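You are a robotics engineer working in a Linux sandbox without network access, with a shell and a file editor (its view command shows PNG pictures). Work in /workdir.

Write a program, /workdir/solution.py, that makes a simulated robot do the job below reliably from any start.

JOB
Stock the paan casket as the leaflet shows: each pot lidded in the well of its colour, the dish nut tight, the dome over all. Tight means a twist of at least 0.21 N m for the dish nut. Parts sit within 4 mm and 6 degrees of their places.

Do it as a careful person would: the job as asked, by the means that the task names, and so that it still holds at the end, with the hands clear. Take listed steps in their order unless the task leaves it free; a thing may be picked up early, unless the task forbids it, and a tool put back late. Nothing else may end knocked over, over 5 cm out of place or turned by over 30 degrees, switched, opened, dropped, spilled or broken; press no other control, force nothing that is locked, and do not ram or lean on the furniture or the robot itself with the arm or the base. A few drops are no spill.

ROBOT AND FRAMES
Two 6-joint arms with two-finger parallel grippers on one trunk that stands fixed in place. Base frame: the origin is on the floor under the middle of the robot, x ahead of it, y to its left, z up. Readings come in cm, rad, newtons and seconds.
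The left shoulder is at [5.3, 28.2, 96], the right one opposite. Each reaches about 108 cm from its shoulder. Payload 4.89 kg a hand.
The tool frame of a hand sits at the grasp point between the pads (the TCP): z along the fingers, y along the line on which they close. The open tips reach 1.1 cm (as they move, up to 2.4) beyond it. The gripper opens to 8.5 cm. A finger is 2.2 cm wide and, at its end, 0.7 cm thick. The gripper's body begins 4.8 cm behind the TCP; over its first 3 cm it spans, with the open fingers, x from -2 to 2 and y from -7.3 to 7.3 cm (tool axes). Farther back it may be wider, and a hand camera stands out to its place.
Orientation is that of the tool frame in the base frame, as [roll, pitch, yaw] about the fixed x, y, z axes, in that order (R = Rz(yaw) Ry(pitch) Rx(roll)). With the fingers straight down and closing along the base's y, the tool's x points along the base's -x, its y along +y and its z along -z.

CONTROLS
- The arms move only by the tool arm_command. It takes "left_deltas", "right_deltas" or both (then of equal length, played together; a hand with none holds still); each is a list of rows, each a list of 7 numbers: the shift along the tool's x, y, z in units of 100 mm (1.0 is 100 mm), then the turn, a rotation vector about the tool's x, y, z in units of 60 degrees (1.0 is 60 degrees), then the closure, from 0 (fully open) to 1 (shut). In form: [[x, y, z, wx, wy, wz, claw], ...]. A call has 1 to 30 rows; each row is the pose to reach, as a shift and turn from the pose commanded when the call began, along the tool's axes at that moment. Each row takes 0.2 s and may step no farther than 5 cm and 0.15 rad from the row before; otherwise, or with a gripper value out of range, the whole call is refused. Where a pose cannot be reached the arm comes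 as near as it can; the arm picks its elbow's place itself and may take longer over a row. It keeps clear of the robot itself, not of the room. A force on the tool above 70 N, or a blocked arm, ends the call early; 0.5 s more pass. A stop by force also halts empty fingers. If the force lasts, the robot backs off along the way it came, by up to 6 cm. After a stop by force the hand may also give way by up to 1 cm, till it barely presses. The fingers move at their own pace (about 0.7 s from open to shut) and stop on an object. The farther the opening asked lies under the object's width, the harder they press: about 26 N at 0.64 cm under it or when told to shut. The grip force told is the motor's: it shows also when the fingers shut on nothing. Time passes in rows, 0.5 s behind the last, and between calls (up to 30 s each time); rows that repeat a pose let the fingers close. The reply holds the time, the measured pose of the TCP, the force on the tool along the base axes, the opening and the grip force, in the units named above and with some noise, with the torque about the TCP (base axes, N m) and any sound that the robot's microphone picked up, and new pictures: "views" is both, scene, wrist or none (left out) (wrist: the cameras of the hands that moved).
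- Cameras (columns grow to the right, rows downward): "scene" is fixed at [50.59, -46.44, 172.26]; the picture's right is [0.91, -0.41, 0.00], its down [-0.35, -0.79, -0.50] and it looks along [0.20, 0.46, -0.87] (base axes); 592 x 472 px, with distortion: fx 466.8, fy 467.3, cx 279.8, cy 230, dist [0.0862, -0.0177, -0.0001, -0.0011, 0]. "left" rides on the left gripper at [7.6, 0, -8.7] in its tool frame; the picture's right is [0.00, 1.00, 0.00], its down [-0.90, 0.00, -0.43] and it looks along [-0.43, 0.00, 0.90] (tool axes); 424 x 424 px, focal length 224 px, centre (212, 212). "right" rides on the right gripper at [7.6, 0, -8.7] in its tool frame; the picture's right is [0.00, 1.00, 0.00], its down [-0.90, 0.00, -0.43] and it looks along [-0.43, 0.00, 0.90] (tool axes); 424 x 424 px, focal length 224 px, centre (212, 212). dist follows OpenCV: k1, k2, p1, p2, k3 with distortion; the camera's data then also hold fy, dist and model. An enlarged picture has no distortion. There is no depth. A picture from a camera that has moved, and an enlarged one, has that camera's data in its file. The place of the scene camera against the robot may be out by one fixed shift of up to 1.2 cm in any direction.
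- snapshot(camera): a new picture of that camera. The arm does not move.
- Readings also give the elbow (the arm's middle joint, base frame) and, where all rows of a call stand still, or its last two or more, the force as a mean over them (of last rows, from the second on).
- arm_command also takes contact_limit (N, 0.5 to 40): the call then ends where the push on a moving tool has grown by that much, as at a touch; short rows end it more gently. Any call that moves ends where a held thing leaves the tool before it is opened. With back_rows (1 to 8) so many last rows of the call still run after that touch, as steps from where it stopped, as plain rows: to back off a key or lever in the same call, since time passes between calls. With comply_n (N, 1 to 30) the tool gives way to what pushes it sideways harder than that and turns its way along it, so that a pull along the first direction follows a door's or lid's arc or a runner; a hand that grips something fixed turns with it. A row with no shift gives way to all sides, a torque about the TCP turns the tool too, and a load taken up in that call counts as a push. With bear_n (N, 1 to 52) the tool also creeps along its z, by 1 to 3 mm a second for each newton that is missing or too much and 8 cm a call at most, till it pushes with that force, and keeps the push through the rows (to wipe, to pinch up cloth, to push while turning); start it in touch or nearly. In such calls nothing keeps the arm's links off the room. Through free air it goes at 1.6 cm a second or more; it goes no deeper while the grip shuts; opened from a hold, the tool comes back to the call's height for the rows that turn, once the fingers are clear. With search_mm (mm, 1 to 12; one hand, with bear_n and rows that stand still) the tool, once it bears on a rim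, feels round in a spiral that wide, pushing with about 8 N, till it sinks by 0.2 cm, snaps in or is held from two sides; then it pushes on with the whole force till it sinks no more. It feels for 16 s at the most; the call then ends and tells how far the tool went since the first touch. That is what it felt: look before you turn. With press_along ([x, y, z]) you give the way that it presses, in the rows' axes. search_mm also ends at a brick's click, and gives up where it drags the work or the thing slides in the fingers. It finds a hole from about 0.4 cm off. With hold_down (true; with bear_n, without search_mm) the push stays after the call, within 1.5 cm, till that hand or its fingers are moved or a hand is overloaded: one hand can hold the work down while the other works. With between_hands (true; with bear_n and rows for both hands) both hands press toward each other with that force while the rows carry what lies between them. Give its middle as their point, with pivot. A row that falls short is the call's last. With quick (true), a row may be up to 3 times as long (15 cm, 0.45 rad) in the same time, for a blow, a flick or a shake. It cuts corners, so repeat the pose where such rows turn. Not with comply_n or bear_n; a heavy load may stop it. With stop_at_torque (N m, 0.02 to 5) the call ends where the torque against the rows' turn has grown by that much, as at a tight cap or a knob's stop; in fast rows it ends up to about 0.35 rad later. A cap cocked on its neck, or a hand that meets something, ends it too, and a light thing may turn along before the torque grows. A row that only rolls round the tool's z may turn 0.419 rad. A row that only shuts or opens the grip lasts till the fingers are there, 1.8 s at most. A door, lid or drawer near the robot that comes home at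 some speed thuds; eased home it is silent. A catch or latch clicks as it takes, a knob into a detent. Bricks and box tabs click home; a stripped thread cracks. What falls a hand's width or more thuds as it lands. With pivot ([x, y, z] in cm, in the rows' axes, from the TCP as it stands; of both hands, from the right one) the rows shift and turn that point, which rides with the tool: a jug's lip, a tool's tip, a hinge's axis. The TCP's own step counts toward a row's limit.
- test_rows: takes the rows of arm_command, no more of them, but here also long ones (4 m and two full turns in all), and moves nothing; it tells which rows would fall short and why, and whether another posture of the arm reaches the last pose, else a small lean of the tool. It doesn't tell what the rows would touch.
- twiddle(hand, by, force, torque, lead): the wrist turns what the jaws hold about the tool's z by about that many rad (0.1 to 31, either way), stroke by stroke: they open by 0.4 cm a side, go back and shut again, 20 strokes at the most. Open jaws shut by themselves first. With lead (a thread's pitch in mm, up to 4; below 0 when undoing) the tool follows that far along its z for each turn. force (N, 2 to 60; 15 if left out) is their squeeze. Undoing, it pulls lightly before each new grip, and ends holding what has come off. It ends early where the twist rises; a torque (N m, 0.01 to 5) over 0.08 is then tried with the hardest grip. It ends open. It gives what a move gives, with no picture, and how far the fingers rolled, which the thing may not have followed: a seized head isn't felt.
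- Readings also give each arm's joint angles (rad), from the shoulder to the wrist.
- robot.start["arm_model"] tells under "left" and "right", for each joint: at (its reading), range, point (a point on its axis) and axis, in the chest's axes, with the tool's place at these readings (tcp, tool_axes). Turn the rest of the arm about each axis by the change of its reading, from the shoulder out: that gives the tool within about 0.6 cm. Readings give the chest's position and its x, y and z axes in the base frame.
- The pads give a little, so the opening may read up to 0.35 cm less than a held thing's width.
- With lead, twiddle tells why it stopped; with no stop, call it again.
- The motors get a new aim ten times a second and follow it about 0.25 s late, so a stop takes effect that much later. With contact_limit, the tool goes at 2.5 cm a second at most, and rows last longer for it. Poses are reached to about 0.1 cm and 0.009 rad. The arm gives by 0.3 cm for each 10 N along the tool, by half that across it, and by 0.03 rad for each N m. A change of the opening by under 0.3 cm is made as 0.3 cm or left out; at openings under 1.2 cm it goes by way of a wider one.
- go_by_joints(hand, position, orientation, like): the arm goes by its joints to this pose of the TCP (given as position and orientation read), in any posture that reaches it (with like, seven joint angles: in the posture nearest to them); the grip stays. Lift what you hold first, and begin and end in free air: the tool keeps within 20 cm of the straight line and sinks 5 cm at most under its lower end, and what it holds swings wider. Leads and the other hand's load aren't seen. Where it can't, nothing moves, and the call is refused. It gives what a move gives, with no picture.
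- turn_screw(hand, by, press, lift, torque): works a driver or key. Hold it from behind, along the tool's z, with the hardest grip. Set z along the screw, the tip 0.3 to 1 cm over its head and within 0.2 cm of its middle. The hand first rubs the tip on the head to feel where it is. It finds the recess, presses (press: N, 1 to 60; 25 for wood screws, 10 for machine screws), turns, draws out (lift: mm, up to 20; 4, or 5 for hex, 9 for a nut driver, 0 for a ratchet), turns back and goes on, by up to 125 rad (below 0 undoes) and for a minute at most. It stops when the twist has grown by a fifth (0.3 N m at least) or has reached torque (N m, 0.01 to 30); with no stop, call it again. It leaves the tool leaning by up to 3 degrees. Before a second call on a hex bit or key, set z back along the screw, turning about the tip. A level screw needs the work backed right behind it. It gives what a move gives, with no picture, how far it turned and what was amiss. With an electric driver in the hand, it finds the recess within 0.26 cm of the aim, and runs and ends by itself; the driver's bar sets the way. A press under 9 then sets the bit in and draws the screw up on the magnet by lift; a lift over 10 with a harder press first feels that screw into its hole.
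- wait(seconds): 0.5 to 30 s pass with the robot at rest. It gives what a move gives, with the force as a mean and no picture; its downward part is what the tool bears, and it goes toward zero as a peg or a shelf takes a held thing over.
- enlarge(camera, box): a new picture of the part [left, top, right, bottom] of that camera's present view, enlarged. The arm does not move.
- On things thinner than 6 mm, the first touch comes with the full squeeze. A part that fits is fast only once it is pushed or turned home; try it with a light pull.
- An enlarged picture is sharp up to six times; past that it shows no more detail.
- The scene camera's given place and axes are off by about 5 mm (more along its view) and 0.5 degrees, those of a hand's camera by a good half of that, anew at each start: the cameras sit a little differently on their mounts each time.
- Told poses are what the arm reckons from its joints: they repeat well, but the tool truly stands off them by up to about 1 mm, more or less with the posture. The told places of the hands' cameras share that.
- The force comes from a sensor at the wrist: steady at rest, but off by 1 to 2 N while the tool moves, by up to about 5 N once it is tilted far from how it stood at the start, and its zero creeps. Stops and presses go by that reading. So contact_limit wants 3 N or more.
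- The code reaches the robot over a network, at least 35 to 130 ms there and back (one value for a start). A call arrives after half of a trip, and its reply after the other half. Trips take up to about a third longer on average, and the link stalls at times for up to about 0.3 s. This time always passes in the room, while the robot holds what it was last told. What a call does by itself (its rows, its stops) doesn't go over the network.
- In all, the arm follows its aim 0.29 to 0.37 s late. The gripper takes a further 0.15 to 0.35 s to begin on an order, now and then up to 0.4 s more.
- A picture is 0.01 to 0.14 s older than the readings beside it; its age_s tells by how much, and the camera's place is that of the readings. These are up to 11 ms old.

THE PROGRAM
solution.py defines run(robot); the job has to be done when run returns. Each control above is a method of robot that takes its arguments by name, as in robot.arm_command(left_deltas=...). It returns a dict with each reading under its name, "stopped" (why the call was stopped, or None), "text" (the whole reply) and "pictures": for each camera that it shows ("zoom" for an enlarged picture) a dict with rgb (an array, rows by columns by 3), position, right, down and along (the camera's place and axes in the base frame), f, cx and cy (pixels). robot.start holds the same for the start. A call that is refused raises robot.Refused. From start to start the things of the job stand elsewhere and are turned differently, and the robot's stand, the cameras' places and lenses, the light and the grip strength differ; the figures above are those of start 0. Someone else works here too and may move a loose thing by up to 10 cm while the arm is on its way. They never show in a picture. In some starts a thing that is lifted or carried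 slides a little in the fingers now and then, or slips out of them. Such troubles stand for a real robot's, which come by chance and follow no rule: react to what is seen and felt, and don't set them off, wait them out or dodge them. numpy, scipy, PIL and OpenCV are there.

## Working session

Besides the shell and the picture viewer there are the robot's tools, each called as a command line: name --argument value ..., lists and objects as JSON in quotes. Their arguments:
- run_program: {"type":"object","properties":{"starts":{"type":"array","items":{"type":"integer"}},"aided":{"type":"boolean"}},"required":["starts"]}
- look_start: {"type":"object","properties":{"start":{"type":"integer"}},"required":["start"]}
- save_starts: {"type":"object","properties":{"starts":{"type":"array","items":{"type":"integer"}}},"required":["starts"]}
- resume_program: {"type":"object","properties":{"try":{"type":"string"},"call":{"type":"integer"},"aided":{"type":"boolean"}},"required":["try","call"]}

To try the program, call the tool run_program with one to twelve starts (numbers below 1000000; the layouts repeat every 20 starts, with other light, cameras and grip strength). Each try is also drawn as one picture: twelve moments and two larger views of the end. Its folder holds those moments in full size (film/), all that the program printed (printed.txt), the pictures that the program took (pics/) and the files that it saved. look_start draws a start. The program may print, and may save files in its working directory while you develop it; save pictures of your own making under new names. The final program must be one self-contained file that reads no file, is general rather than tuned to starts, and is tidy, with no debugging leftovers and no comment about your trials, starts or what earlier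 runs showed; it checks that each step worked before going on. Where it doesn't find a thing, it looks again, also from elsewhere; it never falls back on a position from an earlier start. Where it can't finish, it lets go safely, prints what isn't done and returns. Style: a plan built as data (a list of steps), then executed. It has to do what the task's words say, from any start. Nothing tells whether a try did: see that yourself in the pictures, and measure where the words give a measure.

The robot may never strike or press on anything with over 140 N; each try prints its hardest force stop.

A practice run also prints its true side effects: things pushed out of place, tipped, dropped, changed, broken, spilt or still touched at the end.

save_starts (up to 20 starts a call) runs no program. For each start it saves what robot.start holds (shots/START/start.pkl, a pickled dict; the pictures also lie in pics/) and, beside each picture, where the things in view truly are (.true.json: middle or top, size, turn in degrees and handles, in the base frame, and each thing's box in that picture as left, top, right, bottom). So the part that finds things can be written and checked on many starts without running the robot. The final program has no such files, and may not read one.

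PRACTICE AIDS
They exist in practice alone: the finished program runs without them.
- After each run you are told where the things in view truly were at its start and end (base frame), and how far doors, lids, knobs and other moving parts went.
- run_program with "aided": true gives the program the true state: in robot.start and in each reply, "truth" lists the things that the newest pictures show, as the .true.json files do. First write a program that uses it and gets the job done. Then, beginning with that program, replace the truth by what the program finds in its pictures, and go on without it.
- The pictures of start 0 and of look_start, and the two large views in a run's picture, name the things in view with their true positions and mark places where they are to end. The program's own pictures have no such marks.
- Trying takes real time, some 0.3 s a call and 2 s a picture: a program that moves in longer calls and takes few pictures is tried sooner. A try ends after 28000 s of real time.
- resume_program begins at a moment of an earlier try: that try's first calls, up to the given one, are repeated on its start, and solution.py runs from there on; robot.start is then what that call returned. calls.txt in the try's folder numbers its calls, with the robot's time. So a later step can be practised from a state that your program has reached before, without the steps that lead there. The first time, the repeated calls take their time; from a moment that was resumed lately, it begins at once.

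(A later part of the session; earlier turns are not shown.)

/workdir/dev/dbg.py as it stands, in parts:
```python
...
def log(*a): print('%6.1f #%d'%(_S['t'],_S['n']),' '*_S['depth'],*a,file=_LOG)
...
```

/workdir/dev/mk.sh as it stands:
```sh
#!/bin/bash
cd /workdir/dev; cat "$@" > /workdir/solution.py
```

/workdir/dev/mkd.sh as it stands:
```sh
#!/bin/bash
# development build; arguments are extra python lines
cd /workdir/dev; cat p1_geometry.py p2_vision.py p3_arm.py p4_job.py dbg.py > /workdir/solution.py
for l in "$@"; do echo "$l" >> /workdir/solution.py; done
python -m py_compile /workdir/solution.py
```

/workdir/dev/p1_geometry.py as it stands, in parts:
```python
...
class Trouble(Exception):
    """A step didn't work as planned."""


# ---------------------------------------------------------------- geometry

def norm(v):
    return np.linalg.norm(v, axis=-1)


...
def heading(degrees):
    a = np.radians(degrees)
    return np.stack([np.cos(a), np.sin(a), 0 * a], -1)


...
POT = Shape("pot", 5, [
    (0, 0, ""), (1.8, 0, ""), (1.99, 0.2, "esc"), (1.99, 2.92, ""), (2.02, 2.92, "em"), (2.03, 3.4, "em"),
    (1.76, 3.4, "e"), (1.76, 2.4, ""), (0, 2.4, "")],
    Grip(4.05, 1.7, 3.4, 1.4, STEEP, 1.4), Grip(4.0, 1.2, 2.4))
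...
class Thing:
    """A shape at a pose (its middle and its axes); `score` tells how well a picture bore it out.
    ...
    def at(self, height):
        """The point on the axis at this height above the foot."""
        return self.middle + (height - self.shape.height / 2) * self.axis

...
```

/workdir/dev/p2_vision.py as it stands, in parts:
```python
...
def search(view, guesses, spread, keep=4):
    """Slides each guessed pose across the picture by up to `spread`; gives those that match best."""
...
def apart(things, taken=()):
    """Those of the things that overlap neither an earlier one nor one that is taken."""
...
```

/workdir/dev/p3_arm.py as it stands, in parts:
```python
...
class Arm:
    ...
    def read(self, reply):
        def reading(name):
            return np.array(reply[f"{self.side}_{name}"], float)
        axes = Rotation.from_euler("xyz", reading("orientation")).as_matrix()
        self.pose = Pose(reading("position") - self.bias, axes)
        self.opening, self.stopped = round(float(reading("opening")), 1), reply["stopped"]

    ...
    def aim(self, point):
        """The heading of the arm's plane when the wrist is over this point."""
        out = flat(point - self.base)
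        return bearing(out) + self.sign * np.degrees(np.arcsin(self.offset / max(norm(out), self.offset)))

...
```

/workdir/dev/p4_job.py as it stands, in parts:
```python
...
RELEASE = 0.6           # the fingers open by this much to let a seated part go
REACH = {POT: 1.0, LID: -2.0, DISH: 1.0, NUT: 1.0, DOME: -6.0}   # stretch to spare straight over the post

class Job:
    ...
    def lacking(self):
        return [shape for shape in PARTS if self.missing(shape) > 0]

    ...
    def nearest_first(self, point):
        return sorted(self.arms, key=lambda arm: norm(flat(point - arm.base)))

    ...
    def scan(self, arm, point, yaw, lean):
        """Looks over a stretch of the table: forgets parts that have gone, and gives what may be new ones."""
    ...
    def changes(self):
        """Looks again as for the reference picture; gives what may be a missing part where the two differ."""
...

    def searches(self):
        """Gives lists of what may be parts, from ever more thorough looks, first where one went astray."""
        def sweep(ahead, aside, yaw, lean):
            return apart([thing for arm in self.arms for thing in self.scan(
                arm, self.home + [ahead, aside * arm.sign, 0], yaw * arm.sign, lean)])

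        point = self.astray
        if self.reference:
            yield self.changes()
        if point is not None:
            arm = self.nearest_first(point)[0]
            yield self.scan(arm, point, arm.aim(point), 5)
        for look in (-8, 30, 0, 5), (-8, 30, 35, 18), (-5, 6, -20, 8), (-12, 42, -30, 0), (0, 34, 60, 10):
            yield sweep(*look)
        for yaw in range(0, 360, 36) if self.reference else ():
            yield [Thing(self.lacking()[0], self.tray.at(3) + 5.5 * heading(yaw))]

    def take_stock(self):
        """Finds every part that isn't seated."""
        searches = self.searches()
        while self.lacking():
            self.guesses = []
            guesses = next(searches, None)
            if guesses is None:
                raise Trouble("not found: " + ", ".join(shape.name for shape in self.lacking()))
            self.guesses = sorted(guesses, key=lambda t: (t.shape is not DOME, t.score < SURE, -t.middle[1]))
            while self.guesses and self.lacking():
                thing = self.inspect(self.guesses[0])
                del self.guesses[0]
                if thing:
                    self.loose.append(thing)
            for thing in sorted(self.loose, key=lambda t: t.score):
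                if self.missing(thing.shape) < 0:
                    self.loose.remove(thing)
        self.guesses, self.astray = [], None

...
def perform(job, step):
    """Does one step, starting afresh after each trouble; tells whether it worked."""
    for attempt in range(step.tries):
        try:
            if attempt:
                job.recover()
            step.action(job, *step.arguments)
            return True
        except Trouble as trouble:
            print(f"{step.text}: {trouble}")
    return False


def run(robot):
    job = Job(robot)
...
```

```bash
cd /workdir/dev; cat p3_arm.py; cat off.py
```

```text
# ---------------------------------------------------------------- arms

OPEN = 8.5              # the gripper's widest opening
JOINT_RADIUS = 6.5      # balls of this size cover the wrist and the forearm
HAND_LEANS = (-58, 38)  # beyond these leans the wrist or the camera meets the table


class Arm:
    """One arm: its readings, its reach, its moves and its camera."""

    def __init__(self, robot, side):
        self.robot, self.side, self.sign = robot, side, 1 if side == "left" else -1
        model, picture = robot.start["arm_model"][side], robot.start["pictures"][side]
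        points, axes = np.array(model["point"]), np.array(model["axis"])
        self.upper, self.fore = norm(np.cross(np.diff(points[[1, 3, 4]], axis=0), axes[1]))
        self.offset = abs((points[5] - points[0]) @ axes[1])
        self.knuckle = abs((points[6] - points[5]) @ axes[5])
        self.hand = abs((model["tcp"] - points[5]) @ axes[6])
        self.base = robot.start["chest position"] + points[0]
        self.bias = np.zeros(3)     # of the position readings against the camera's told place, which is steadier
        self.read(robot.start)
        self.asked = OPEN
        self.load = None            # the part in the fingers, in the tool's frame
        self.grip = None            # and the stretch of it that they hold
        eye, axes = self.told(picture)
        self.mount = (eye - self.pose.tcp) @ self.pose.axes, self.pose.axes.T @ axes
        self.mount_error = np.zeros(3), np.zeros(3)
        self.focal, self.white = picture["f"], white_point(picture["rgb"])

    def read(self, reply):
        def reading(name):
            return np.array(reply[f"{self.side}_{name}"], float)
        axes = Rotation.from_euler("xyz", reading("orientation")).as_matrix()
        self.pose = Pose(reading("position") - self.bias, axes)
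        self.opening, self.stopped = round(float(reading("opening")), 1), reply["stopped"]

    def call(self, control, **arguments):
        try:
            reply = getattr(self.robot, control)(**arguments)
        except self.robot.Refused as refusal:
            raise Trouble(f"the robot refused a call: {refusal}") from refusal
        if f"{self.side}_position" in reply:
            self.read(reply)
        return reply

    def check_load(self):
        if abs(self.opening - self.grip.width) > 0.6:
            raise Trouble(f"the {self.load.shape.name} has slipped from its grip")

    def aim(self, point):
        """The heading of the arm's plane when the wrist is over this point."""
        out = flat(point - self.base)
        return bearing(out) + self.sign * np.degrees(np.arcsin(self.offset / max(norm(out), self.offset)))

    def posture(self, pose):
        """By how much the arm could stretch farther at this pose, and points along its wrist and forearm."""
        wrist = pose.back(self.hand).tcp
        across = heading(self.aim(wrist) + 90)
        ahead = unit(np.cross(pose.axes[:, 2], across))
        second = wrist - self.knuckle * ahead
        first = second + self.sign * self.offset * across
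        span, along = norm(first - self.base), unit(first - self.base)
        spare = self.upper + self.fore - span
        if angle(-pose.axes[:, 0], ahead) > 160 or min(wrist[0], second[0]) < self.base[0] + 24:
            spare = -np.inf
        cosine = np.clip((span ** 2 + self.upper ** 2 - self.fore ** 2) / (2 * span * self.upper), -1, 1)
        elbow = self.base + self.upper * (cosine * along + np.sqrt(1 - cosine ** 2) * np.cross(along, across))
        return spare, np.array([wrist, second, *np.linspace(second, first, 3)[1:], *np.linspace(first, elbow, 6)[1:4]])

    def spare(self, pose):
        return self.posture(pose)[0]

    def within_reach(self, pose, margin=1.0):
        """The pose, drawn toward the shoulder as far as it takes."""
        for _ in range(3):
            lack = margin - self.spare(pose)
            if 0 < lack < np.inf:
                pose = pose.shifted(lack * unit(flat(self.base - pose.tcp)))
        return pose

    def yaw_and_lean(self, pose):
        """The tool's yaw, counted through the arm's heading, and its lean as a rotation vector behind the yaw."""
        level = swing(pose.axes[:, 2], -UP) @ pose.axes
        ahead = self.aim(pose.back(self.hand).tcp)
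        yaw = ahead + wrap(bearing(-level[:, 0]) - ahead)
        return yaw, Rotation.from_matrix(turn(UP, -yaw) @ pose.axes @ FINGERS_DOWN).as_rotvec()

    def line(self, start, goal, pace):
        """Poses for the rows of a straight move, `pace` cm apart, that begins and ends gently."""
        (yaw, lean), (last_yaw, last_lean) = self.yaw_and_lean(start), self.yaw_and_lean(goal)
        turning = np.hypot(np.radians(last_yaw - yaw), norm(last_lean - lean)) / min(0.11, pace / 12)
        count = int(np.ceil(max(norm(goal.tcp - start.tcp) / pace, turning, 0.1))) + 2
        speeds = np.minimum(np.minimum(np.arange(count), np.arange(count)[::-1]) + 1, 3)
        return [Pose(start.tcp + t * (goal.tcp - start.tcp),
                     turn(UP, yaw + t * (last_yaw - yaw)) @ spin(lean + t * (last_lean - lean)) @ FINGERS_DOWN)
                for t in np.cumsum(speeds) / speeds.sum()]

    def follow(self, poses, **options):
        """Runs through the poses; tells why the arm stopped short, if it did."""
        for first in range(0, len(poses), 24):
            rows = [[*(pose.tcp - self.pose.tcp) @ self.pose.axes / 10,
                     *Rotation.from_matrix(self.pose.axes.T @ pose.axes).as_rotvec() / np.radians(60),
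                     1 - self.asked / OPEN] for pose in poses[first:first + 24]]
            self.call("arm_command", **{f"{self.side}_deltas": np.array(rows).tolist()}, **options)
            if self.stopped:
                break
        return self.stopped

    def glide(self, goal, pace=2.0, **options):
        return self.follow([*self.line(self.pose, goal, pace), goal], **options)

    def set_opening(self, opening):
        self.asked = min(opening, OPEN)
        self.follow([self.pose])

    @staticmethod
    def told(picture):
        left, _, right = np.linalg.svd(np.stack([picture["right"], picture["down"], picture["along"]], 1))
        return np.array(picture["position"], float), left @ right

    def camera(self, pose):
        """The camera's true place and axes at this pose of the hand."""
        axes = pose.axes @ self.mount[1]
        return pose.tcp + pose.axes @ self.mount[0] + axes @ self.mount_error[0], axes @ spin(self.mount_error[1])

    def facing(self, point, axes, distance, ahead):
        """The pose from which the camera sees a point at this distance, `ahead` degrees off the tool's z."""
        return Pose(point - axes @ (self.mount[0] + distance * turn([0, -1, 0], ahead) @ UP), axes)

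    def sight(self, pose, blockers=()):
        return Sight(*self.camera(pose), self.focal, np.full(2, PICTURE / 2), pose, self.opening, blockers)

    def view(self, blockers=(), point=None, half=None):
        """Takes a picture: the whole, or enlarged to `half` cm round a point."""
        if point is None:
            picture = self.call("snapshot", camera=self.side)["pictures"][self.side]
        else:
            sight = self.sight(self.pose)
            reach = np.clip(half * sight.scale(point) / np.cos(np.radians(
                min(40, angle(point - sight.eye, sight.axes[:, 2])))), 25, PICTURE / 2)
            middle = np.clip(sight.project(point), reach, PICTURE - reach)
            box = [int(v) for v in (*middle - reach, *middle + reach)]
            picture = self.call("enlarge", camera=self.side, box=box)["pictures"]["zoom"]
        eye, axes = self.told(picture)
        pose = Pose(eye - axes @ self.mount[1].T @ self.mount[0], axes @ self.mount[1].T)
        self.pose, self.bias = pose, self.bias + self.pose.tcp - pose.tcp
        return View(picture["rgb"] / self.white, *self.camera(self.pose), picture["f"],
                    np.array([picture["cx"], picture["cy"]]) - 0.5, self.pose, self.opening, blockers)


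class Room:
    """What an arm has to keep clear of: things, a level `floor`, and whatever stands behind `back`."""

    def __init__(self, things, floor, back):
        self.solids = [solid for thing in things for solid in thing.solids()]
        self.clouds = [solid.outward(solid.shape.cloud) for solid in self.solids]
        self.floor, self.back = floor, back

    def clearance(self, arm, pose, opening, load=None, enough=2.5):
        """The smallest gap round the arm, the hand and its load. The finger tips may go down to the floor."""
        boxes, joints = hand_boxes(opening), arm.posture(pose)[1]
        if load:
            cloud = load.outward(load.shape.cloud)
            boxes = np.concatenate([boxes, [[cloud.min(axis=0), cloud.max(axis=0)]]])
        middles, halves = boxes.mean(axis=1), (boxes[:, 1] - boxes[:, 0]) / 2
        places, spans = pose.tcp + middles @ pose.axes.T, halves @ np.abs(pose.axes.T)
        gap = min(enough, (places - spans)[2:, 2].min() - self.floor, self.back - (places + spans)[:, 0].max(),
                  joints[:, 2].min() - JOINT_RADIUS - self.floor, self.back - joints[:, 0].max() - JOINT_RADIUS)
        for solid, cloud in zip(self.solids, self.clouds):
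            limit = gap + solid.shape.size
            near = norm(np.maximum(np.abs((solid.middle - pose.tcp) @ pose.axes - middles) - halves, 0)) < limit
            if near.any():
                local = ((cloud - pose.tcp) @ pose.axes)[:, None]
                gap = min(gap, norm(np.maximum(np.abs(local - middles[near]) - halves[near], 0)).min())
            near = norm(joints - solid.middle) - JOINT_RADIUS < limit
            if near.any():
                gap = min(gap, norm(cloud[:, None] - joints[near]).min() - JOINT_RADIUS)
        return gap

    def route(self, arm, goal, level):
        """Waypoints to the goal, as low as is clear. Long ways keep the tips and the load above `level`."""
        def gap(pose):
            return self.clearance(arm, pose, max(arm.opening, round(arm.asked, 1)), arm.load)

        def raised(pose, height, margin):
            up = pose.shifted(max(0.0, height - pose.tcp[2]) * UP)
            return arm.within_reach(up, margin) if up.tcp[2] > pose.tcp[2] or margin > 1 else pose

        def hang(pose):
            return max(2.5, pose.tcp[2] - pose.carry(arm.load).bottom if arm.load else 0)

        start = arm.pose
        needed = min(2.0, gap(start), gap(goal)) - 0.15
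        lowest = min(start.tcp[2], goal.tcp[2])
        if norm(flat(goal.tcp - start.tcp)) > 5:
            lowest = max(lowest, level + hang(start), level + hang(goal))
        for margin, lift in itertools.product((1.0, 6.0), (0, 3, 6, 10, 15, 21)):
            points = [start]
            for pose in (raised(start, lowest + lift, margin), raised(goal, lowest + lift, margin), goal):
                if pose is goal or min(norm(pose.tcp - points[-1].tcp), norm(pose.tcp - goal.tcp)) > 0.3:
                    points.append(pose)
            poses = [pose for a, b in zip(points, points[1:]) for pose in arm.line(a, b, 2.5)]
            if all(arm.spare(pose) > -1 or arm.spare(pose) == -np.inf for pose in poses):
                if all(gap(pose) >= needed for pose in poses):
                    return points
        raise Trouble("there is no clear way for the arm")


@dataclass(frozen=True, eq=False)
class Grasp:
    """A pose in which an arm takes a part by a grip, with its lean from the part's axis and the pads' bite."""
    arm: Arm
    pose: Pose
    grip: Grip
    lean: float = 0.0
    bite: float = 0.0

    @property
    def opening(self):
        return self.grip.width + self.grip.slack


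def grasps(arm, part, grip, floor):
    """The ways to take the part across a grip with the finger tips above the floor."""
    middle, length = (grip.low + grip.high) / 2, grip.high - grip.low
    centre, tilted = part.at(middle), swing(UP, part.axis)
    first = bearing(part.axis) if 4 < part.tilt < 176 else arm.aim(centre)
    for lean, yaw in itertools.product(grip.leans, first + np.arange(0, 360, 15)):
        axes = tilted @ attitude(yaw, lean)
        if axes[2, 2] > -0.45:
            continue
        cosine, options = np.cos(np.radians(lean)), []
        for aside in (0.0, -0.4, 0.4):
            corners = np.outer([aside - 1.1, aside + 1.1], axes[:, 0])
            lowest = centre[2] + corners[:, 2].min() - (grip.width / 2 + 1.3) * abs(axes[2, 1])
            depth = min(length / 2 * abs(cosine) + 0.8 - 0.5 * abs(cosine), (lowest - floor) / -axes[2, 2])
            if grip.limit is not None:
                depth = min(depth, *(middle - grip.limit + corners @ part.axis) / cosine)
            options.append((depth - 0.25 * abs(aside), depth, aside))
        _, depth, aside = max(options)
        bite = length / 2 * abs(cosine) + depth
        if bite > 0.35:
            tcp = centre + axes @ [aside, 0, depth - tip_reach(grip.width)]
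            yield Grasp(arm, Pose(tcp, axes), grip, lean, bite)


def righting_lean(load):
    """The lean of the hand that stands its load upright, and the nearest one at which it can set it down."""
    lean = np.degrees(np.arctan2(-load.axis[0], -load.axis[2]))
    return lean, np.clip(lean, *HAND_LEANS)


def placings(load, target, first):
    """Poses that set a load (in the tool's frame) down as the target stands, from the yaw `first` on."""
    upright = swing(FINGERS_DOWN @ load.axis, UP) @ FINGERS_DOWN
    for yaw in first + np.arange(0, 360, 15):
        axes = turn(UP, yaw) @ upright
        yield Pose(target.middle - axes @ load.middle, axes)


def cheapest(options, surcharge):
    """Of (cost, option) pairs, the one that is cheapest with its surcharge, which is dear to work out."""
    best = np.inf, None
    for cost, option in sorted(options, key=lambda pair: pair[0]):
        if cost >= best[0]:
            break
        best = min(best, (cost + surcharge(option), option), key=lambda pair: pair[0])
    return best


def tightness(gap, wanted):
    """The cost of working with this gap round the hand."""
    return np.inf if gap < 0.12 else 3 * max(0.0, 1 - gap / wanted) ** 2
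# offline access to the pictures of a run
import sys,glob,pickle,json,os,time
for _f in ('p1_geometry.py','p2_vision.py','p3_arm.py','p4_job.py'): exec(open('/workdir/dev/'+_f).read())
from util import load,tile
np.set_printoptions(precision=2,suppress=True,linewidth=200)
def state(path):
    class U(pickle.Unpickler):
        def persistent_load(s,i): return None if i=='robot' else globals()[i] if i[0].isupper() else globals()[i.upper()]
        def find_class(s,m,n):
            return globals()[n] if n in('Job','Arm','Thing','Pose','Seat','Grip','View') else super().find_class(m,n)
    return U(open(path,'rb')).load()[0]
class Run:
    def __init__(s,d):
        s.d=d='/workdir/runs/'+d
        calls=[l.split() for l in open(d+'/calls.txt') if l[0].isdigit()]
        s.nums=[int(c[0]) for c in calls if c[3] in('enlarge','snapshot')]
        s.files=[f for f in sorted(glob.glob(d+'/pics/*.png'),key=lambda f:int(os.path.basename(f).split('_')[0])) if not os.path.basename(f).startswith('000')]
        s.states={int(f.split('_')[-2]):f for f in glob.glob(d+'/state_*.pkl')}
    def job(s,n): return state(s.states[max(k for k in s.states if k<=n)])
    def view(s,n,side,opening=8.5,job=None):
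        job=job or s.job(n); arm=[a for a in job.arms if a.side==side][0]
        p=load(s.files[s.nums.index(n)]); eye,axes=arm.told(p)
        pose=Pose(eye-axes@arm.mount[1].T@arm.mount[0],axes@arm.mount[1].T)
        return View(p['rgb']/arm.white,*arm.camera(pose),p['f'],np.array([p['cx'],p['cy']])-0.5,pose,opening,[])
def draw(v,things,k=2,txt='',size=None):
    im=np.clip(v.rgb[:,:,::-1],0,255).astype(np.uint8); im=cv2.resize(im,None,fx=k,fy=k,interpolation=cv2.INTER_CUBIC)
    for t,c in zip(things,[(255,0,255),(255,255,0),(0,255,0),(0,0,255)]*9):
        for q in v.edges(t,max(t.shape.size/25,4/v.scale(t.middle)))[1]: cv2.circle(im,tuple(np.round((q+0.5)*k-0.5).astype(int).tolist()),1 if k>1 else 0,c,-1)
    im=im[::-1,::-1].copy()
    if size: im=cv2.resize(im,(size,size),interpolation=cv2.INTER_AREA)
    cv2.putText(im,txt,(2,14),0,0.5,(0,255,255)); return im
```

```bash
cd /workdir/runs; ls | tail -30; python - <<'E'
import re,glob
import numpy as np
T=[];F=[]
for f in sorted(glob.glob('/workdir/runs/01[23]_start*/log.txt')):
    for l in open(f):
        m=re.search(r'cand <(\w+) \[.*?\] t(\d+) s([\d.]+)>.* err \[(.*?)\]',l)
        if m:
            e=np.linalg.norm([float(x) for x in m.group(4).split()])
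            (T if e<2 else F).append((float(m.group(3)),m.group(1),round(e,1),f.split('/')[3]))
print(len(T),sorted(T)[:25]); print(len(F),sorted(F)[::-1][:25])
E
```

```text
008_start100
008_start101
008_start107
008_start112
008_start113
008_start114
008_start116
008_start119
009_start0
009_start12
009_start6
010_start0
010_start1
010_start12
010_start14
010_start19
010_start6
011_start19
012_start12
012_start13
012_start2
012_start3
012_start5
012_start7
013_start10
013_start11
013_start15
013_start4
013_start8
013_start9
165 [(0.31, 'nut', np.float64(0.8), '012_start13'), (0.35, 'nut', np.float64(0.2), '012_start12'), (0.44, 'pot', np.float64(0.2), '012_start7'), (0.45, 'nut', np.float64(0.2), '013_start8'), (0.45, 'pot', np.float64(0.7), '012_start13'), (0.46, 'nut', np.float64(0.5), '012_start2'), (0.48, 'lid', np.float64(0.1), '012_start12'), (0.5, 'lid', np.float64(0.3), '012_start13'), (0.51, 'lid', np.float64(0.1), '012_start7'), (0.51, 'lid', np.float64(0.1), '013_start15'), (0.51, 'lid', np.float64(1.1), '012_start13'), (0.51, 'nut', np.float64(0.4), '013_start10'), (0.51, 'pot', np.float64(0.2), '013_start10'), (0.52, 'lid', np.float64(0.4), '012_start2'), (0.52, 'pot', np.float64(0.2), '012_start2'), (0.52, 'pot', np.float64(0.2), '013_start9'), (0.52, 'pot', np.float64(0.6), '013_start11'), (0.54, 'lid', np.float64(0.3), '012_start3'), (0.54, 'pot', np.float64(0.1), '012_start13'), (0.54, 'pot', np.float64(0.3), '013_start8'), (0.54, 'pot', np.float64(0.4), '012_start13'), (0.54, 'pot', np.float64(0.7), '013_start15'), (0.55, 'dome', np.float64(0.1), '013_start8'), (0.55, 'lid', np.float64(0.1), '012_start13'), (0.55, 'nut', np.float64(0.7), '012_start3')]
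415 [(0.55, 'lid', np.float64(63.7), '013_start4'), (0.53, 'pot', np.float64(2.5), '012_start5'), (0.5, 'pot', np.float64(11.7), '012_start5'), (0.48, 'pot', np.float64(52.2), '012_start5'), (0.48, 'pot', np.float64(50.2), '012_start5'), (0.48, 'pot', np.float64(50.2), '012_start5'), (0.48, 'pot', np.float64(11.8), '012_start5'), (0.47, 'pot', np.float64(51.9), '012_start5'), (0.47, 'pot', np.float64(50.1), '012_start5'), (0.44, 'pot', np.float64(21.6), '012_start5'), (0.44, 'pot', np.float64(21.5), '012_start5'), (0.41, 'pot', np.float64(21.6), '012_start5'), (0.41, 'nut', np.float64(36.1), '012_start2'), (0.4, 'pot', np.float64(57.2), '012_start5'), (0.4, 'pot', np.float64(57.2), '012_start5'), (0.4, 'pot', np.float64(54.0), '012_start5'), (0.4, 'pot', np.float64(53.9), '012_start5'), (0.4, 'pot', np.float64(53.9), '012_start5'), (0.4, 'pot', np.float64(53.9), '012_start5'), (0.4, 'pot', np.float64(53.8), '012_start5'), (0.4, 'pot', np.float64(50.3), '012_start5'), (0.4, 'pot', np.float64(49.9), '012_start5'), (0.4, 'pot', np.float64(49.0), '012_start5'), (0.4, 'pot', np.float64(48.8), '012_start5'), (0.4, 'pot', np.float64(47.9), '012_start5')]
```

```bash
cd /workdir/dev; python - <<'E'
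import re
s=open('p4_job.py').read()
old=s[s.index("    def searches(self):"):s.index("    def take_stock(self):")]
new='''    def searches(self):
        """Gives lists of what may be parts, from ever more thorough looks, first where one went astray."""
        point = self.astray
        if self.reference:
            yield self.changes()
        if point is not None:
            arm = self.nearest_first(point)[0]
            yield [thing for thing in self.scan(arm, point, arm.aim(point), 5) if thing.score > 0.33]
        for ahead, aside, yaw, lean, least in SWEEPS:
            found = [thing for arm in self.arms
                     for thing in self.scan(arm, self.home + [ahead, aside * arm.sign, 0], yaw * arm.sign, lean)]
            yield apart([thing for thing in sorted(found, key=lambda t: -t.score) if thing.score > least])
        for yaw in range(0, 360, 36) if self.reference else ():
            yield [Thing(self.lacking()[0], self.tray.at(3) + 5.5 * heading(yaw))]

'''
s=s.replace(old,new)
s=s.replace('''REACH = {POT''','''# Looks over the table: how far ahead of and beside the tray, the hand's yaw and lean, the least score to follow up.
SWEEPS = ((-8, 30, 0, 5, 0.33), (-8, 30, 35, 18, 0.33), (-5, 6, -20, 8, 0.3), (-12, 42, -30, 0, 0.25),
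          (0, 34, 60, 10, 0.2))
REACH = {POT''')
s=s.replace('''raise Trouble("not found: " + ''','''raise Missing("not found: " + ''')
s=s.replace('''    """Does one step, starting afresh after each trouble; tells whether it worked."""
    for attempt''','''    """Does one step, starting afresh after each trouble; tells whether it worked."""
    searches_in_vain = 0
    for attempt''')
s=s.replace('''            print(f"{step.text}: {trouble}")
''','''            print(f"{step.text}: {trouble}")
            searches_in_vain += isinstance(trouble, Missing)
            if searches_in_vain > 1:
                break
''')
open('p4_job.py','w').write(s)
s=open('p1_geometry.py').read()
s=s.replace('''    """A step didn't work as planned."""
''','''    """A step didn't work as planned."""


class Missing(Trouble):
    """A search of the whole table didn't bring up a part."""
''')
open('p1_geometry.py','w').write(s)
E
./mk.sh p1_geometry.py p2_vision.py p3_arm.py p4_job.py; python -m py_compile ../solution.py; awk 'length>120' ../solution.py
```

```text
(no output)
```

```bash
cd /workdir/dev; ./mkd.sh "DROPS=dict(pot=2,lid=2,dish=1,nut=1,dome=1)" "MAXCALLS=1300" "MAXCPU=1100"
```

```text
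(no output)
```

run_program --starts '[4,9,11]' --aided true

```text
start 4: the program ran to its end; ended at 1568 s after 653 calls; force stops 0; side effects: none; picture: runs/014_start4/film.png
truly, at the start (base frame, cm): paan casket tray middle [82.3, -1.1, 80.6], turned -21.0 degrees; white pot middle [70.7, -37.7, 78.5], turned 78.0 degrees; pot lid middle [69.4, 45.0, 78.0], turned 7.0 degrees; blue pot middle [78.1, -18.3, 78.5], turned 63.0 degrees; pot lid middle [67.3, 20.1, 78.0], turned -13.0 degrees; red pot middle [71.7, -21.3, 78.5], turned 96.0 degrees; pot lid middle [77.2, 25.6, 78.0], turned -88.0 degrees; green pot middle [85.1, -39.6, 78.5], turned -172.0 degrees; pot lid middle [82.8, 16.2, 77.7], turned 85.0 degrees; yellow pot middle [66.9, -44.8, 78.3], turned -146.0 degrees; pot lid middle [84.7, 26.9, 78.0], turned -88.0 degrees; leaf dish middle [81.4, -30.8, 77.6], turned -84.0 degrees; casket dome middle [81.2, 38.0, 83.8], turned -87.0 degrees; dish nut middle [80.3, -42.2, 77.5], turned -170.0 degrees; pot board middle [77.2, -31.3, 76.4], turned -84.0 degrees; dome board middle [77.0, 32.1, 76.4], turned -88.0 degrees
truly, at the end (base frame, cm): paan casket tray middle [82.3, -1.1, 80.6], turned -21.0 degrees; white pot middle [84.0, 3.4, 78.2], turned 139.0 degrees; pot lid middle [83.5, -5.8, 80.5], turned -16.0 degrees; blue pot middle [78.6, 2.1, 78.2], turned 30.0 degrees; pot lid middle [78.7, 2.1, 80.5], turned -36.0 degrees; red pot middle [78.2, -3.7, 78.2], turned -70.0 degrees; pot lid middle [84.0, 3.5, 80.5], turned 163.0 degrees; green pot middle [83.5, -5.8, 78.2], turned -58.0 degrees; pot lid middle [78.3, -3.7, 80.5], turned -4.0 degrees; yellow pot middle [87.2, -1.4, 78.2], turned 18.0 degrees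; pot lid middle [87.2, -1.3, 80.5], turned 166.0 degrees; leaf dish middle [82.2, -1.1, 83.2], turned -76.0 degrees; casket dome middle [81.2, 38.0, 83.8], turned -87.0 degrees; dish nut middle [81.8, -4.1, 83.4], turned 134.0 degrees
drop pot 77
put each pot into the well of its colour: dropped on purpose
drop lid 240
put a lid on each pot: dropped on purpose
put a lid on each pot: the fingers didn't close on a part 1.34 cm wide
drop lid 322
put a lid on each pot: dropped on purpose
put a lid on each pot: there is no clear way for the arm
drop dish 483
put the leaf dish onto the post: dropped on purpose
drop nut 538
screw the nut on tight: dropped on purpose
screw the nut on tight: the nut can't be taken as it lies
screw the nut on tight: the nut can't be taken as it lies
screw the nut on tight: the nut can't be taken as it lies
screw the nut on tight: the nut can't be taken as it lies
screw the nut on tight: the nut can't be taken as it lies
screw the nut on tight: the nut can't be taken as it lies
screw the nut on tight: the nut can't be taken as it lies
not done screw the nut on tight

start 9: the program ran to its end; ended at 525 s after 237 calls; force stops 0; side effects: casket pot0 is still touched; picture: runs/014_start9/film.png
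truly, at the start (base frame, cm): paan casket tray middle [88.1, 1.8, 80.6], turned 17.0 degrees; white pot middle [73.0, -25.0, 78.5], turned -172.0 degrees; pot lid middle [69.2, 26.6, 78.0], turned -93.0 degrees; blue pot middle [79.0, -44.9, 78.5], turned 111.0 degrees; pot lid middle [70.5, 16.2, 77.8], turned 21.0 degrees; red pot middle [87.0, -20.1, 78.5], turned 123.0 degrees; pot lid middle [76.6, 25.2, 78.0], turned -93.0 degrees; green pot middle [78.4, -18.7, 78.5], turned 104.0 degrees; pot lid middle [80.8, 19.5, 78.0], turned -93.0 degrees; yellow pot middle [68.8, -17.2, 78.3], turned -20.0 degrees; pot lid middle [85.2, 28.0, 78.0], turned -48.0 degrees; leaf dish middle [84.2, -30.9, 77.6], turned -82.0 degrees; casket dome middle [71.5, 46.2, 83.6], turned -41.0 degrees; dish nut middle [72.4, -36.9, 77.5], turned 20.0 degrees; dome board middle [77.0, 31.7, 76.4], turned -93.0 degrees; pot board middle [79.9, -31.5, 76.4], turned -82.0 degrees
truly, at the end (base frame, cm): paan casket tray middle [82.4, 1.8, 80.6], turned 18.0 degrees; white pot middle [73.2, -8.1, 88.7], turned 89.0 degrees; pot lid middle [69.2, 26.6, 78.0], turned -93.0 degrees; blue pot middle [82.3, -33.4, 79.1], turned -135.0 degrees; pot lid middle [70.5, 16.2, 77.8], turned 21.0 degrees; red pot middle [81.0, -2.9, 78.2], turned 175.0 degrees; pot lid middle [76.6, 25.2, 78.0], turned -93.0 degrees; green pot middle [86.4, -1.0, 78.2], turned 77.0 degrees; pot lid middle [80.8, 19.5, 78.0], turned -93.0 degrees; yellow pot middle [86.4, 4.7, 78.2], turned -70.0 degrees; pot lid middle [85.2, 28.0, 78.0], turned -48.0 degrees; leaf dish middle [84.3, -31.0, 77.6], turned -82.0 degrees; casket dome middle [71.5, 46.2, 83.6], turned -41.0 degrees; dish nut middle [72.4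, -36.9, 77.5], turned 20.0 degrees; pot board middle [79.9, -31.5, 76.4], turned -82.0 degrees; leaflet middle [111.3, -0.5, 89.3], turned -90.0 degrees
drop pot 98
put each pot into the well of its colour: dropped on purpose
drop pot 151
put each pot into the well of its colour: dropped on purpose
put each pot into the well of its colour: there is no clear way for the arm
put each pot into the well of its colour: there is no clear way for the arm
put each pot into the well of its colour: there is no clear way for the arm
put each pot into the well of its colour: there is no clear way for the arm
put each pot into the well of its colour: there is no clear way for the arm
put each pot into the well of its colour: there is no clear way for the arm
put each pot into the well of its colour: there is no clear way for the arm
put each pot into the well of its colour: there is no clear way for the arm
not done put each pot into the well of its colour
let go: there is no clear way for the arm

start 11: the program ran to its end; ended at 1101 s after 295 calls; force stops 0; side effects: none; picture: runs/014_start11/film.png
truly, at the start (base frame, cm): paan casket tray middle [75.2, -9.9, 80.6], turned -98.0 degrees; white pot middle [56.1, -36.0, 78.2], turned 170.0 degrees; pot lid middle [59.6, 14.9, 78.0], turned -92.0 degrees; blue pot middle [55.7, -28.8, 78.2], turned 127.0 degrees; pot lid middle [56.9, 4.6, 77.8], turned -169.0 degrees; red pot middle [64.0, -24.2, 78.2], turned 123.0 degrees; pot lid middle [67.1, 13.7, 78.0], turned -92.0 degrees; green pot middle [71.1, -26.5, 78.5], turned -61.0 degrees; pot lid middle [65.5, 5.6, 78.0], turned -62.0 degrees; yellow pot middle [70.6, -56.1, 78.3], turned 87.0 degrees; pot lid middle [77.6, 8.1, 78.0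], turned -146.0 degrees; leaf dish middle [62.6, -45.5, 77.6], turned -178.0 degrees; casket dome middle [69.6, 34.6, 83.8], turned -108.0 degrees; dish nut middle [76.5, -51.5, 77.5], turned -171.0 degrees; pot board middle [68.2, -40.4, 76.4], turned -89.0 degrees; dome board middle [67.3, 20.2, 76.4], turned -92.0 degrees
truly, at the end (base frame, cm): paan casket tray middle [69.1, -6.6, 80.6], turned -99.0 degrees; white pot middle [56.1, -36.0, 78.2], turned 170.0 degrees; pot lid middle [59.6, 14.9, 78.0], turned -92.0 degrees; blue pot middle [67.3, -0.8, 78.7], turned -111.0 degrees; pot lid middle [56.9, 4.6, 77.8], turned -169.0 degrees; red pot middle [63.8, -24.2, 78.2], turned 123.0 degrees; pot lid middle [67.1, 13.7, 78.0], turned -92.0 degrees; green pot middle [67.9, -24.1, 78.2], turned -100.0 degrees; pot lid middle [65.5, 5.6, 78.0], turned -62.0 degrees; yellow pot middle [70.6, -56.2, 78.3], turned 87.0 degrees; pot lid middle [77.6, 8.1, 78.0], turned -146.0 degrees; leaf dish middle [62.6, -45.5, 77.6], turned -178.0 degrees; casket dome middle [69.6, 34.6, 83.8], turned -108.0 degrees; dish nut middle [76.5, -51.5, 77.5], turned -171.0 degrees; pot board middle [68.2, -40.4, 76.4], turned -89.0 degrees
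drop pot 71
put each pot into the well of its colour: dropped on purpose
drop pot 109
put each pot into the well of its colour: dropped on purpose
put each pot into the well of its colour: the pot can't be taken as it lies
put each pot into the well of its colour: the pot can't be taken as it lies
put each pot into the well of its colour: the pot can't be taken as it lies
put each pot into the well of its colour: the pot can't be taken as it lies
put each pot into the well of its colour: the pot can't be taken as it lies
put each pot into the well of its colour: the pot can't be taken as it lies
put each pot into the well of its colour: the pot can't be taken as it lies
put each pot into the well of its colour: the pot can't be taken as it lies
not done put each pot into the well of its colour
```

```bash
cd /workdir/runs/014_start9; awk '/DROP ON/{c++} c>=2' log.txt | cut -c1-230 | head -70
```

```text
 356.7 #151    DROP ON PURPOSE <pot [79.   -5.12 88.87] t13 s0.80 c[0.1  0.07]> tray [82.42  1.86 80.7 ]
 358.0 #152      opening 4.80 -> 4.8
 359.9 #153      opening 0.00 -> 0.0
 359.9 #153    TROUBLE dropped on purpose
 359.9 #153  > recover
 360.7 #154     opening 0.00 -> 0.0
 360.7 #154   > find_tray
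 370.3 #158    look right <tray [82.41  1.89 80.75] t0 s0.73> moved [ 0.08  0.08 -0.15] 
 370.3 #158  > changes
 373.5 #160   changed [[72.33 -8.16 78.61] [ 72.93 -25.16  78.61] [ 70.13 -24.56  78.61] [69.53 -8.76 78.61] [75.13 -7.56 78.61]] truth []
 373.5 #165    cand <pot [73.14 -7.94 77.92] t179 s0.52> 
 373.5 #165    cand <pot [ 68.67 -22.9   78.55] t92 s0.26> 
 373.5 #165    cand <pot [68.7  -8.87 79.09] t91 s0.22> 
 373.5 #165    cpu 5.1
 373.5 #165  > inspect <pot [73.14 -7.94 77.92] t179 s0.52>
 383.6 #167   identify <pot [73.19 -7.99 77.77] t179 s0.74>  cpu 1
 392.3 #170   identify <pot [73.2  -7.94 77.78] t179 s0.73 c[0. 0.]>  cpu 1
 392.3 #170    = <pot [73.2  -7.94 77.78] t179 s0.73 c[0.15 0.07]> 
 392.3 #170  grasp right <pot [ 68.82 -17.07  78.3 ] t26 s0.78 c[0.71 0.61]> [1.63 {right ([ 68.72 -16.36  80.3 ] yaw98 lean16) w4.0 lean10 bite1.8}] cpu 0.2
 392.3 #170  grasp right <pot [73.2  -7.94 77.78] t179 s0.73 c[0.15 0.07]> [inf None] cpu 0.0
 392.3 #170  grasp left <pot [73.2  -7.94 77.78] t179 s0.73 c[0.15 0.07]> [inf None] cpu 0.0
 392.3 #170  grasp right <pot [ 82.29 -33.28  79.11] t89 s0.72 c[-0.67 -0.63]> [inf None] cpu 0.1
 392.3 #170  grasp left <pot [ 82.29 -33.28  79.11] t89 s0.72 c[-0.67 -0.63]> [inf None] cpu 0.0
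 392.3 #170  grasp right <pot [ 78.38 -18.64  78.52] t0 s0.81 c[-0.49  0.71]> [1.23 {right ([ 78.16 -18.67  80.64] yaw8 lean10) w4.0 lean10 bite1.8}] cpu 0.2
 392.3 #170  > pick <pot [ 78.38 -18.64  78.52] t0 s0.81 c[-0.49  0.71]> {right ([ 78.16 -18.67  80.64] yaw8 lean10) w4.0 lean10 bite1.8} seat:pot4
 400.8 #174   look right <pot [ 78.4  -18.61  78.54] t0 s0.82 c[-0.49  0.71]> moved [0.02 0.03 0.02] 
 400.8 #174   grasp right <pot [ 78.4  -18.61  78.54] t0 s0.82 c[-0.49  0.71]> [1.23 {right ([ 78.18 -18.64  80.65] yaw8 lean10) w4.0 lean10 bite1.8}] cpu 0.1
 406.7 #176     . arm_command [[contact_limit 6]] [77.82, -18.73, 82.39] F [-1.0, -0.3, 0.3] T [0.05, -0.13, 0.04] o 5.43  
 409.8 #177     . arm_command [[contact_limit 3.50]] [78.17, -18.65, 80.67] F [-1.0, -0.2, 0.3] T [0.02, -0.15, 0.04] o 5.43  
 411.8 #178     opening 0.00 -> 4.0
 415.1 #180   load <pot [ 78.33 -18.56  88.78] t0 s0.83 c[-0.49  0.71]> in hand [0.18 0.11 2.16] [-0.17 -0.01 -0.99] o 4.0 
 415.1 #180  > place right seat:pot4
 418.3 #182    load <pot [86.33 -0.99 88.88] t0 s0.79 c[-0.49  0.71]> in hand [0.18 0.11 2.16] [-0.17 -0.01 -0.99] o 4.0 
 418.3 #183    look right <tray [82.47  1.88 80.71] t0 s0.74> moved [ 0.07 -0.01 -0.04] 
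 421.2 #185    load <pot [86.49 -0.98 88.79] t0 s0.79 c[-0.49  0.71]> in hand [0.18 0.11 2.16] [-0.17 -0.01 -0.99] o 4.0 
 421.2 #185     = line_up ([86.24 -0.99 80.42] yaw-21 lean10)
 426.5 #186      . arm_command [[contact_limit 6]] [86.28, -1.01, 81.82] F [-0.8, -0.2, -0.8] T [0.03, -0.12, 0.03] o 3.99  
 429.9 #187      . arm_command [[contact_limit 4]] [86.28, -0.93, 80.37] F [-0.7, -0.5, 0.2] T [0.08, -0.13, 0.02] o 3.99 stopped in row 14 (right hand): the force on the tool changed by as much as was asked; the commanded pose no
 429.9 #187     = lower -0.02
 429.9 #188   load <pot [86.47 -0.95 78.22] t0 s0.74 c[-0.49  0.71]> in hand [0.18 0.1  2.17] [-0.17 -0.01 -0.99] o 4.0 
 429.9 #189   look right <tray [82.49  1.87 80.66] t0 s0.65> moved [ 0.01 -0.01 -0.04] 
 432.0 #190     opening 4.65 -> 4.7
 435.5 #191  > confirm right <pot [86.47 -0.95 78.21] t0 s0.74 c[-0.49  0.71]> seat:pot4
 438.2 #193   look right <pot [86.44 -0.92 78.23] t0 s0.76 c[-0.49  0.71]> moved [-0.03  0.03  0.02] 
 438.2 #194   look right <tray [82.48  1.88 80.68] t0 s0.72> moved [-0.01  0.01  0.02] 
 438.2 #194  grasp right <pot [ 68.82 -17.07  78.3 ] t26 s0.78 c[0.71 0.61]> [1.74 {right ([ 68.72 -16.36  80.3 ] yaw98 lean16) w4.0 lean10 bite1.8}] cpu 0.2
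 438.2 #194  grasp right <pot [73.2  -7.94 77.78] t179 s0.73 c[0.15 0.07]> [inf None] cpu 0.0
 438.2 #194  grasp left <pot [73.2  -7.94 77.78] t179 s0.73 c[0.15 0.07]> [inf None] cpu 0.0
 438.2 #194  grasp right <pot [ 82.29 -33.28  79.11] t89 s0.72 c[-0.67 -0.63]> [inf None] cpu 0.1
 438.2 #194  grasp left <pot [ 82.29 -33.28  79.11] t89 s0.72 c[-0.67 -0.63]> [inf None] cpu 0.0
 438.2 #194  > pick <pot [ 68.82 -17.07  78.3 ] t26 s0.78 c[0.71 0.61]> {right ([ 68.72 -16.36  80.3 ] yaw98 lean16) w4.0 lean10 bite1.8} seat:pot0
 448.0 #198   look right <pot [ 68.8  -17.08  78.32] t25 s0.75 c[0.71 0.61]> moved [-0.01 -0.01  0.03] 
 448.0 #198   grasp right <pot [ 68.8  -17.08  78.32] t25 s0.75 c[0.71 0.61]> [1.74 {right ([ 68.7  -16.38  80.33] yaw98 lean15) w4.0 lean10 bite1.8}] cpu 0.1
 454.0 #200     . arm_command [[contact_limit 6]] [68.52, -15.96, 82.03] F [-0.8, -0.1, -0.8] T [0.0, -0.14, 0.04] o 5.43  
 457.1 #201     . arm_command [[contact_limit 3.50]] [68.57, -16.49, 80.29] F [-0.9, -0.2, -1.1] T [0.02, -0.15, 0.06] o 5.43  
 459.1 #202     opening 0.00 -> 4.0
 462.4 #204   load <pot [ 68.64 -17.12  89.36] t25 s0.73 c[0.71 0.61]> in hand [0.07 0.1  2.14] [-0.16  0.   -0.99] o 4.0 
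 462.4 #204  > place right seat:pot0
 467.8 #206    load <pot [86.45  4.74 88.94] t0 s0.71 c[0.71 0.61]> in hand [0.07 0.1  2.14] [-0.16  0.   -0.99] o 4.0 
 467.8 #207    look right <tray [82.46  1.9  80.68] t0 s0.76> moved [-0.02  0.02 -0.  ] 
 470.8 #209    load <pot [86.39  4.83 88.83] t0 s0.72 c[0.71 0.61]> in hand [0.07 0.1  2.14] [-0.16 -0.   -0.99] o 4.0 
 470.8 #209     = line_up ([86.3   4.54 80.36] yaw52 lean9)
 476.1 #210      . arm_command [[contact_limit 6]] [86.19, 4.49, 81.74] F [-0.7, -0.1, -0.2] T [0.0, -0.11, 0.03] o 3.99  
 479.5 #211      . arm_command [[contact_limit 4]] [86.22, 4.5, 80.32] F [-0.4, 0.3, 0.6] T [-0.03, -0.07, 0.01] o 3.99 stopped in row 14 (right hand): the force on the tool changed by as much as was asked; the commanded pose now 
 479.5 #211     = lower -0.02
 479.5 #212   load <pot [86.42  4.8  78.21] t0 s0.70 c[0.71 0.61]> in hand [0.07 0.09 2.15] [-0.16  0.   -0.99] o 4.0 
 479.5 #213   look right <tray [82.47  1.9  80.67] t0 s0.64> moved [ 0.01 -0.01 -0.01] 
 481.6 #214     opening 4.65 -> 4.7
 485.1 #215  > confirm right <pot [86.42  4.8  78.21] t0 s0.70 c[0.71 0.61]> seat:pot0
 487.6 #217   look right <pot [86.37  4.75 78.27] t0 s0.75 c[0.71 0.61]> moved [-0.04 -0.05  0.06] 
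```

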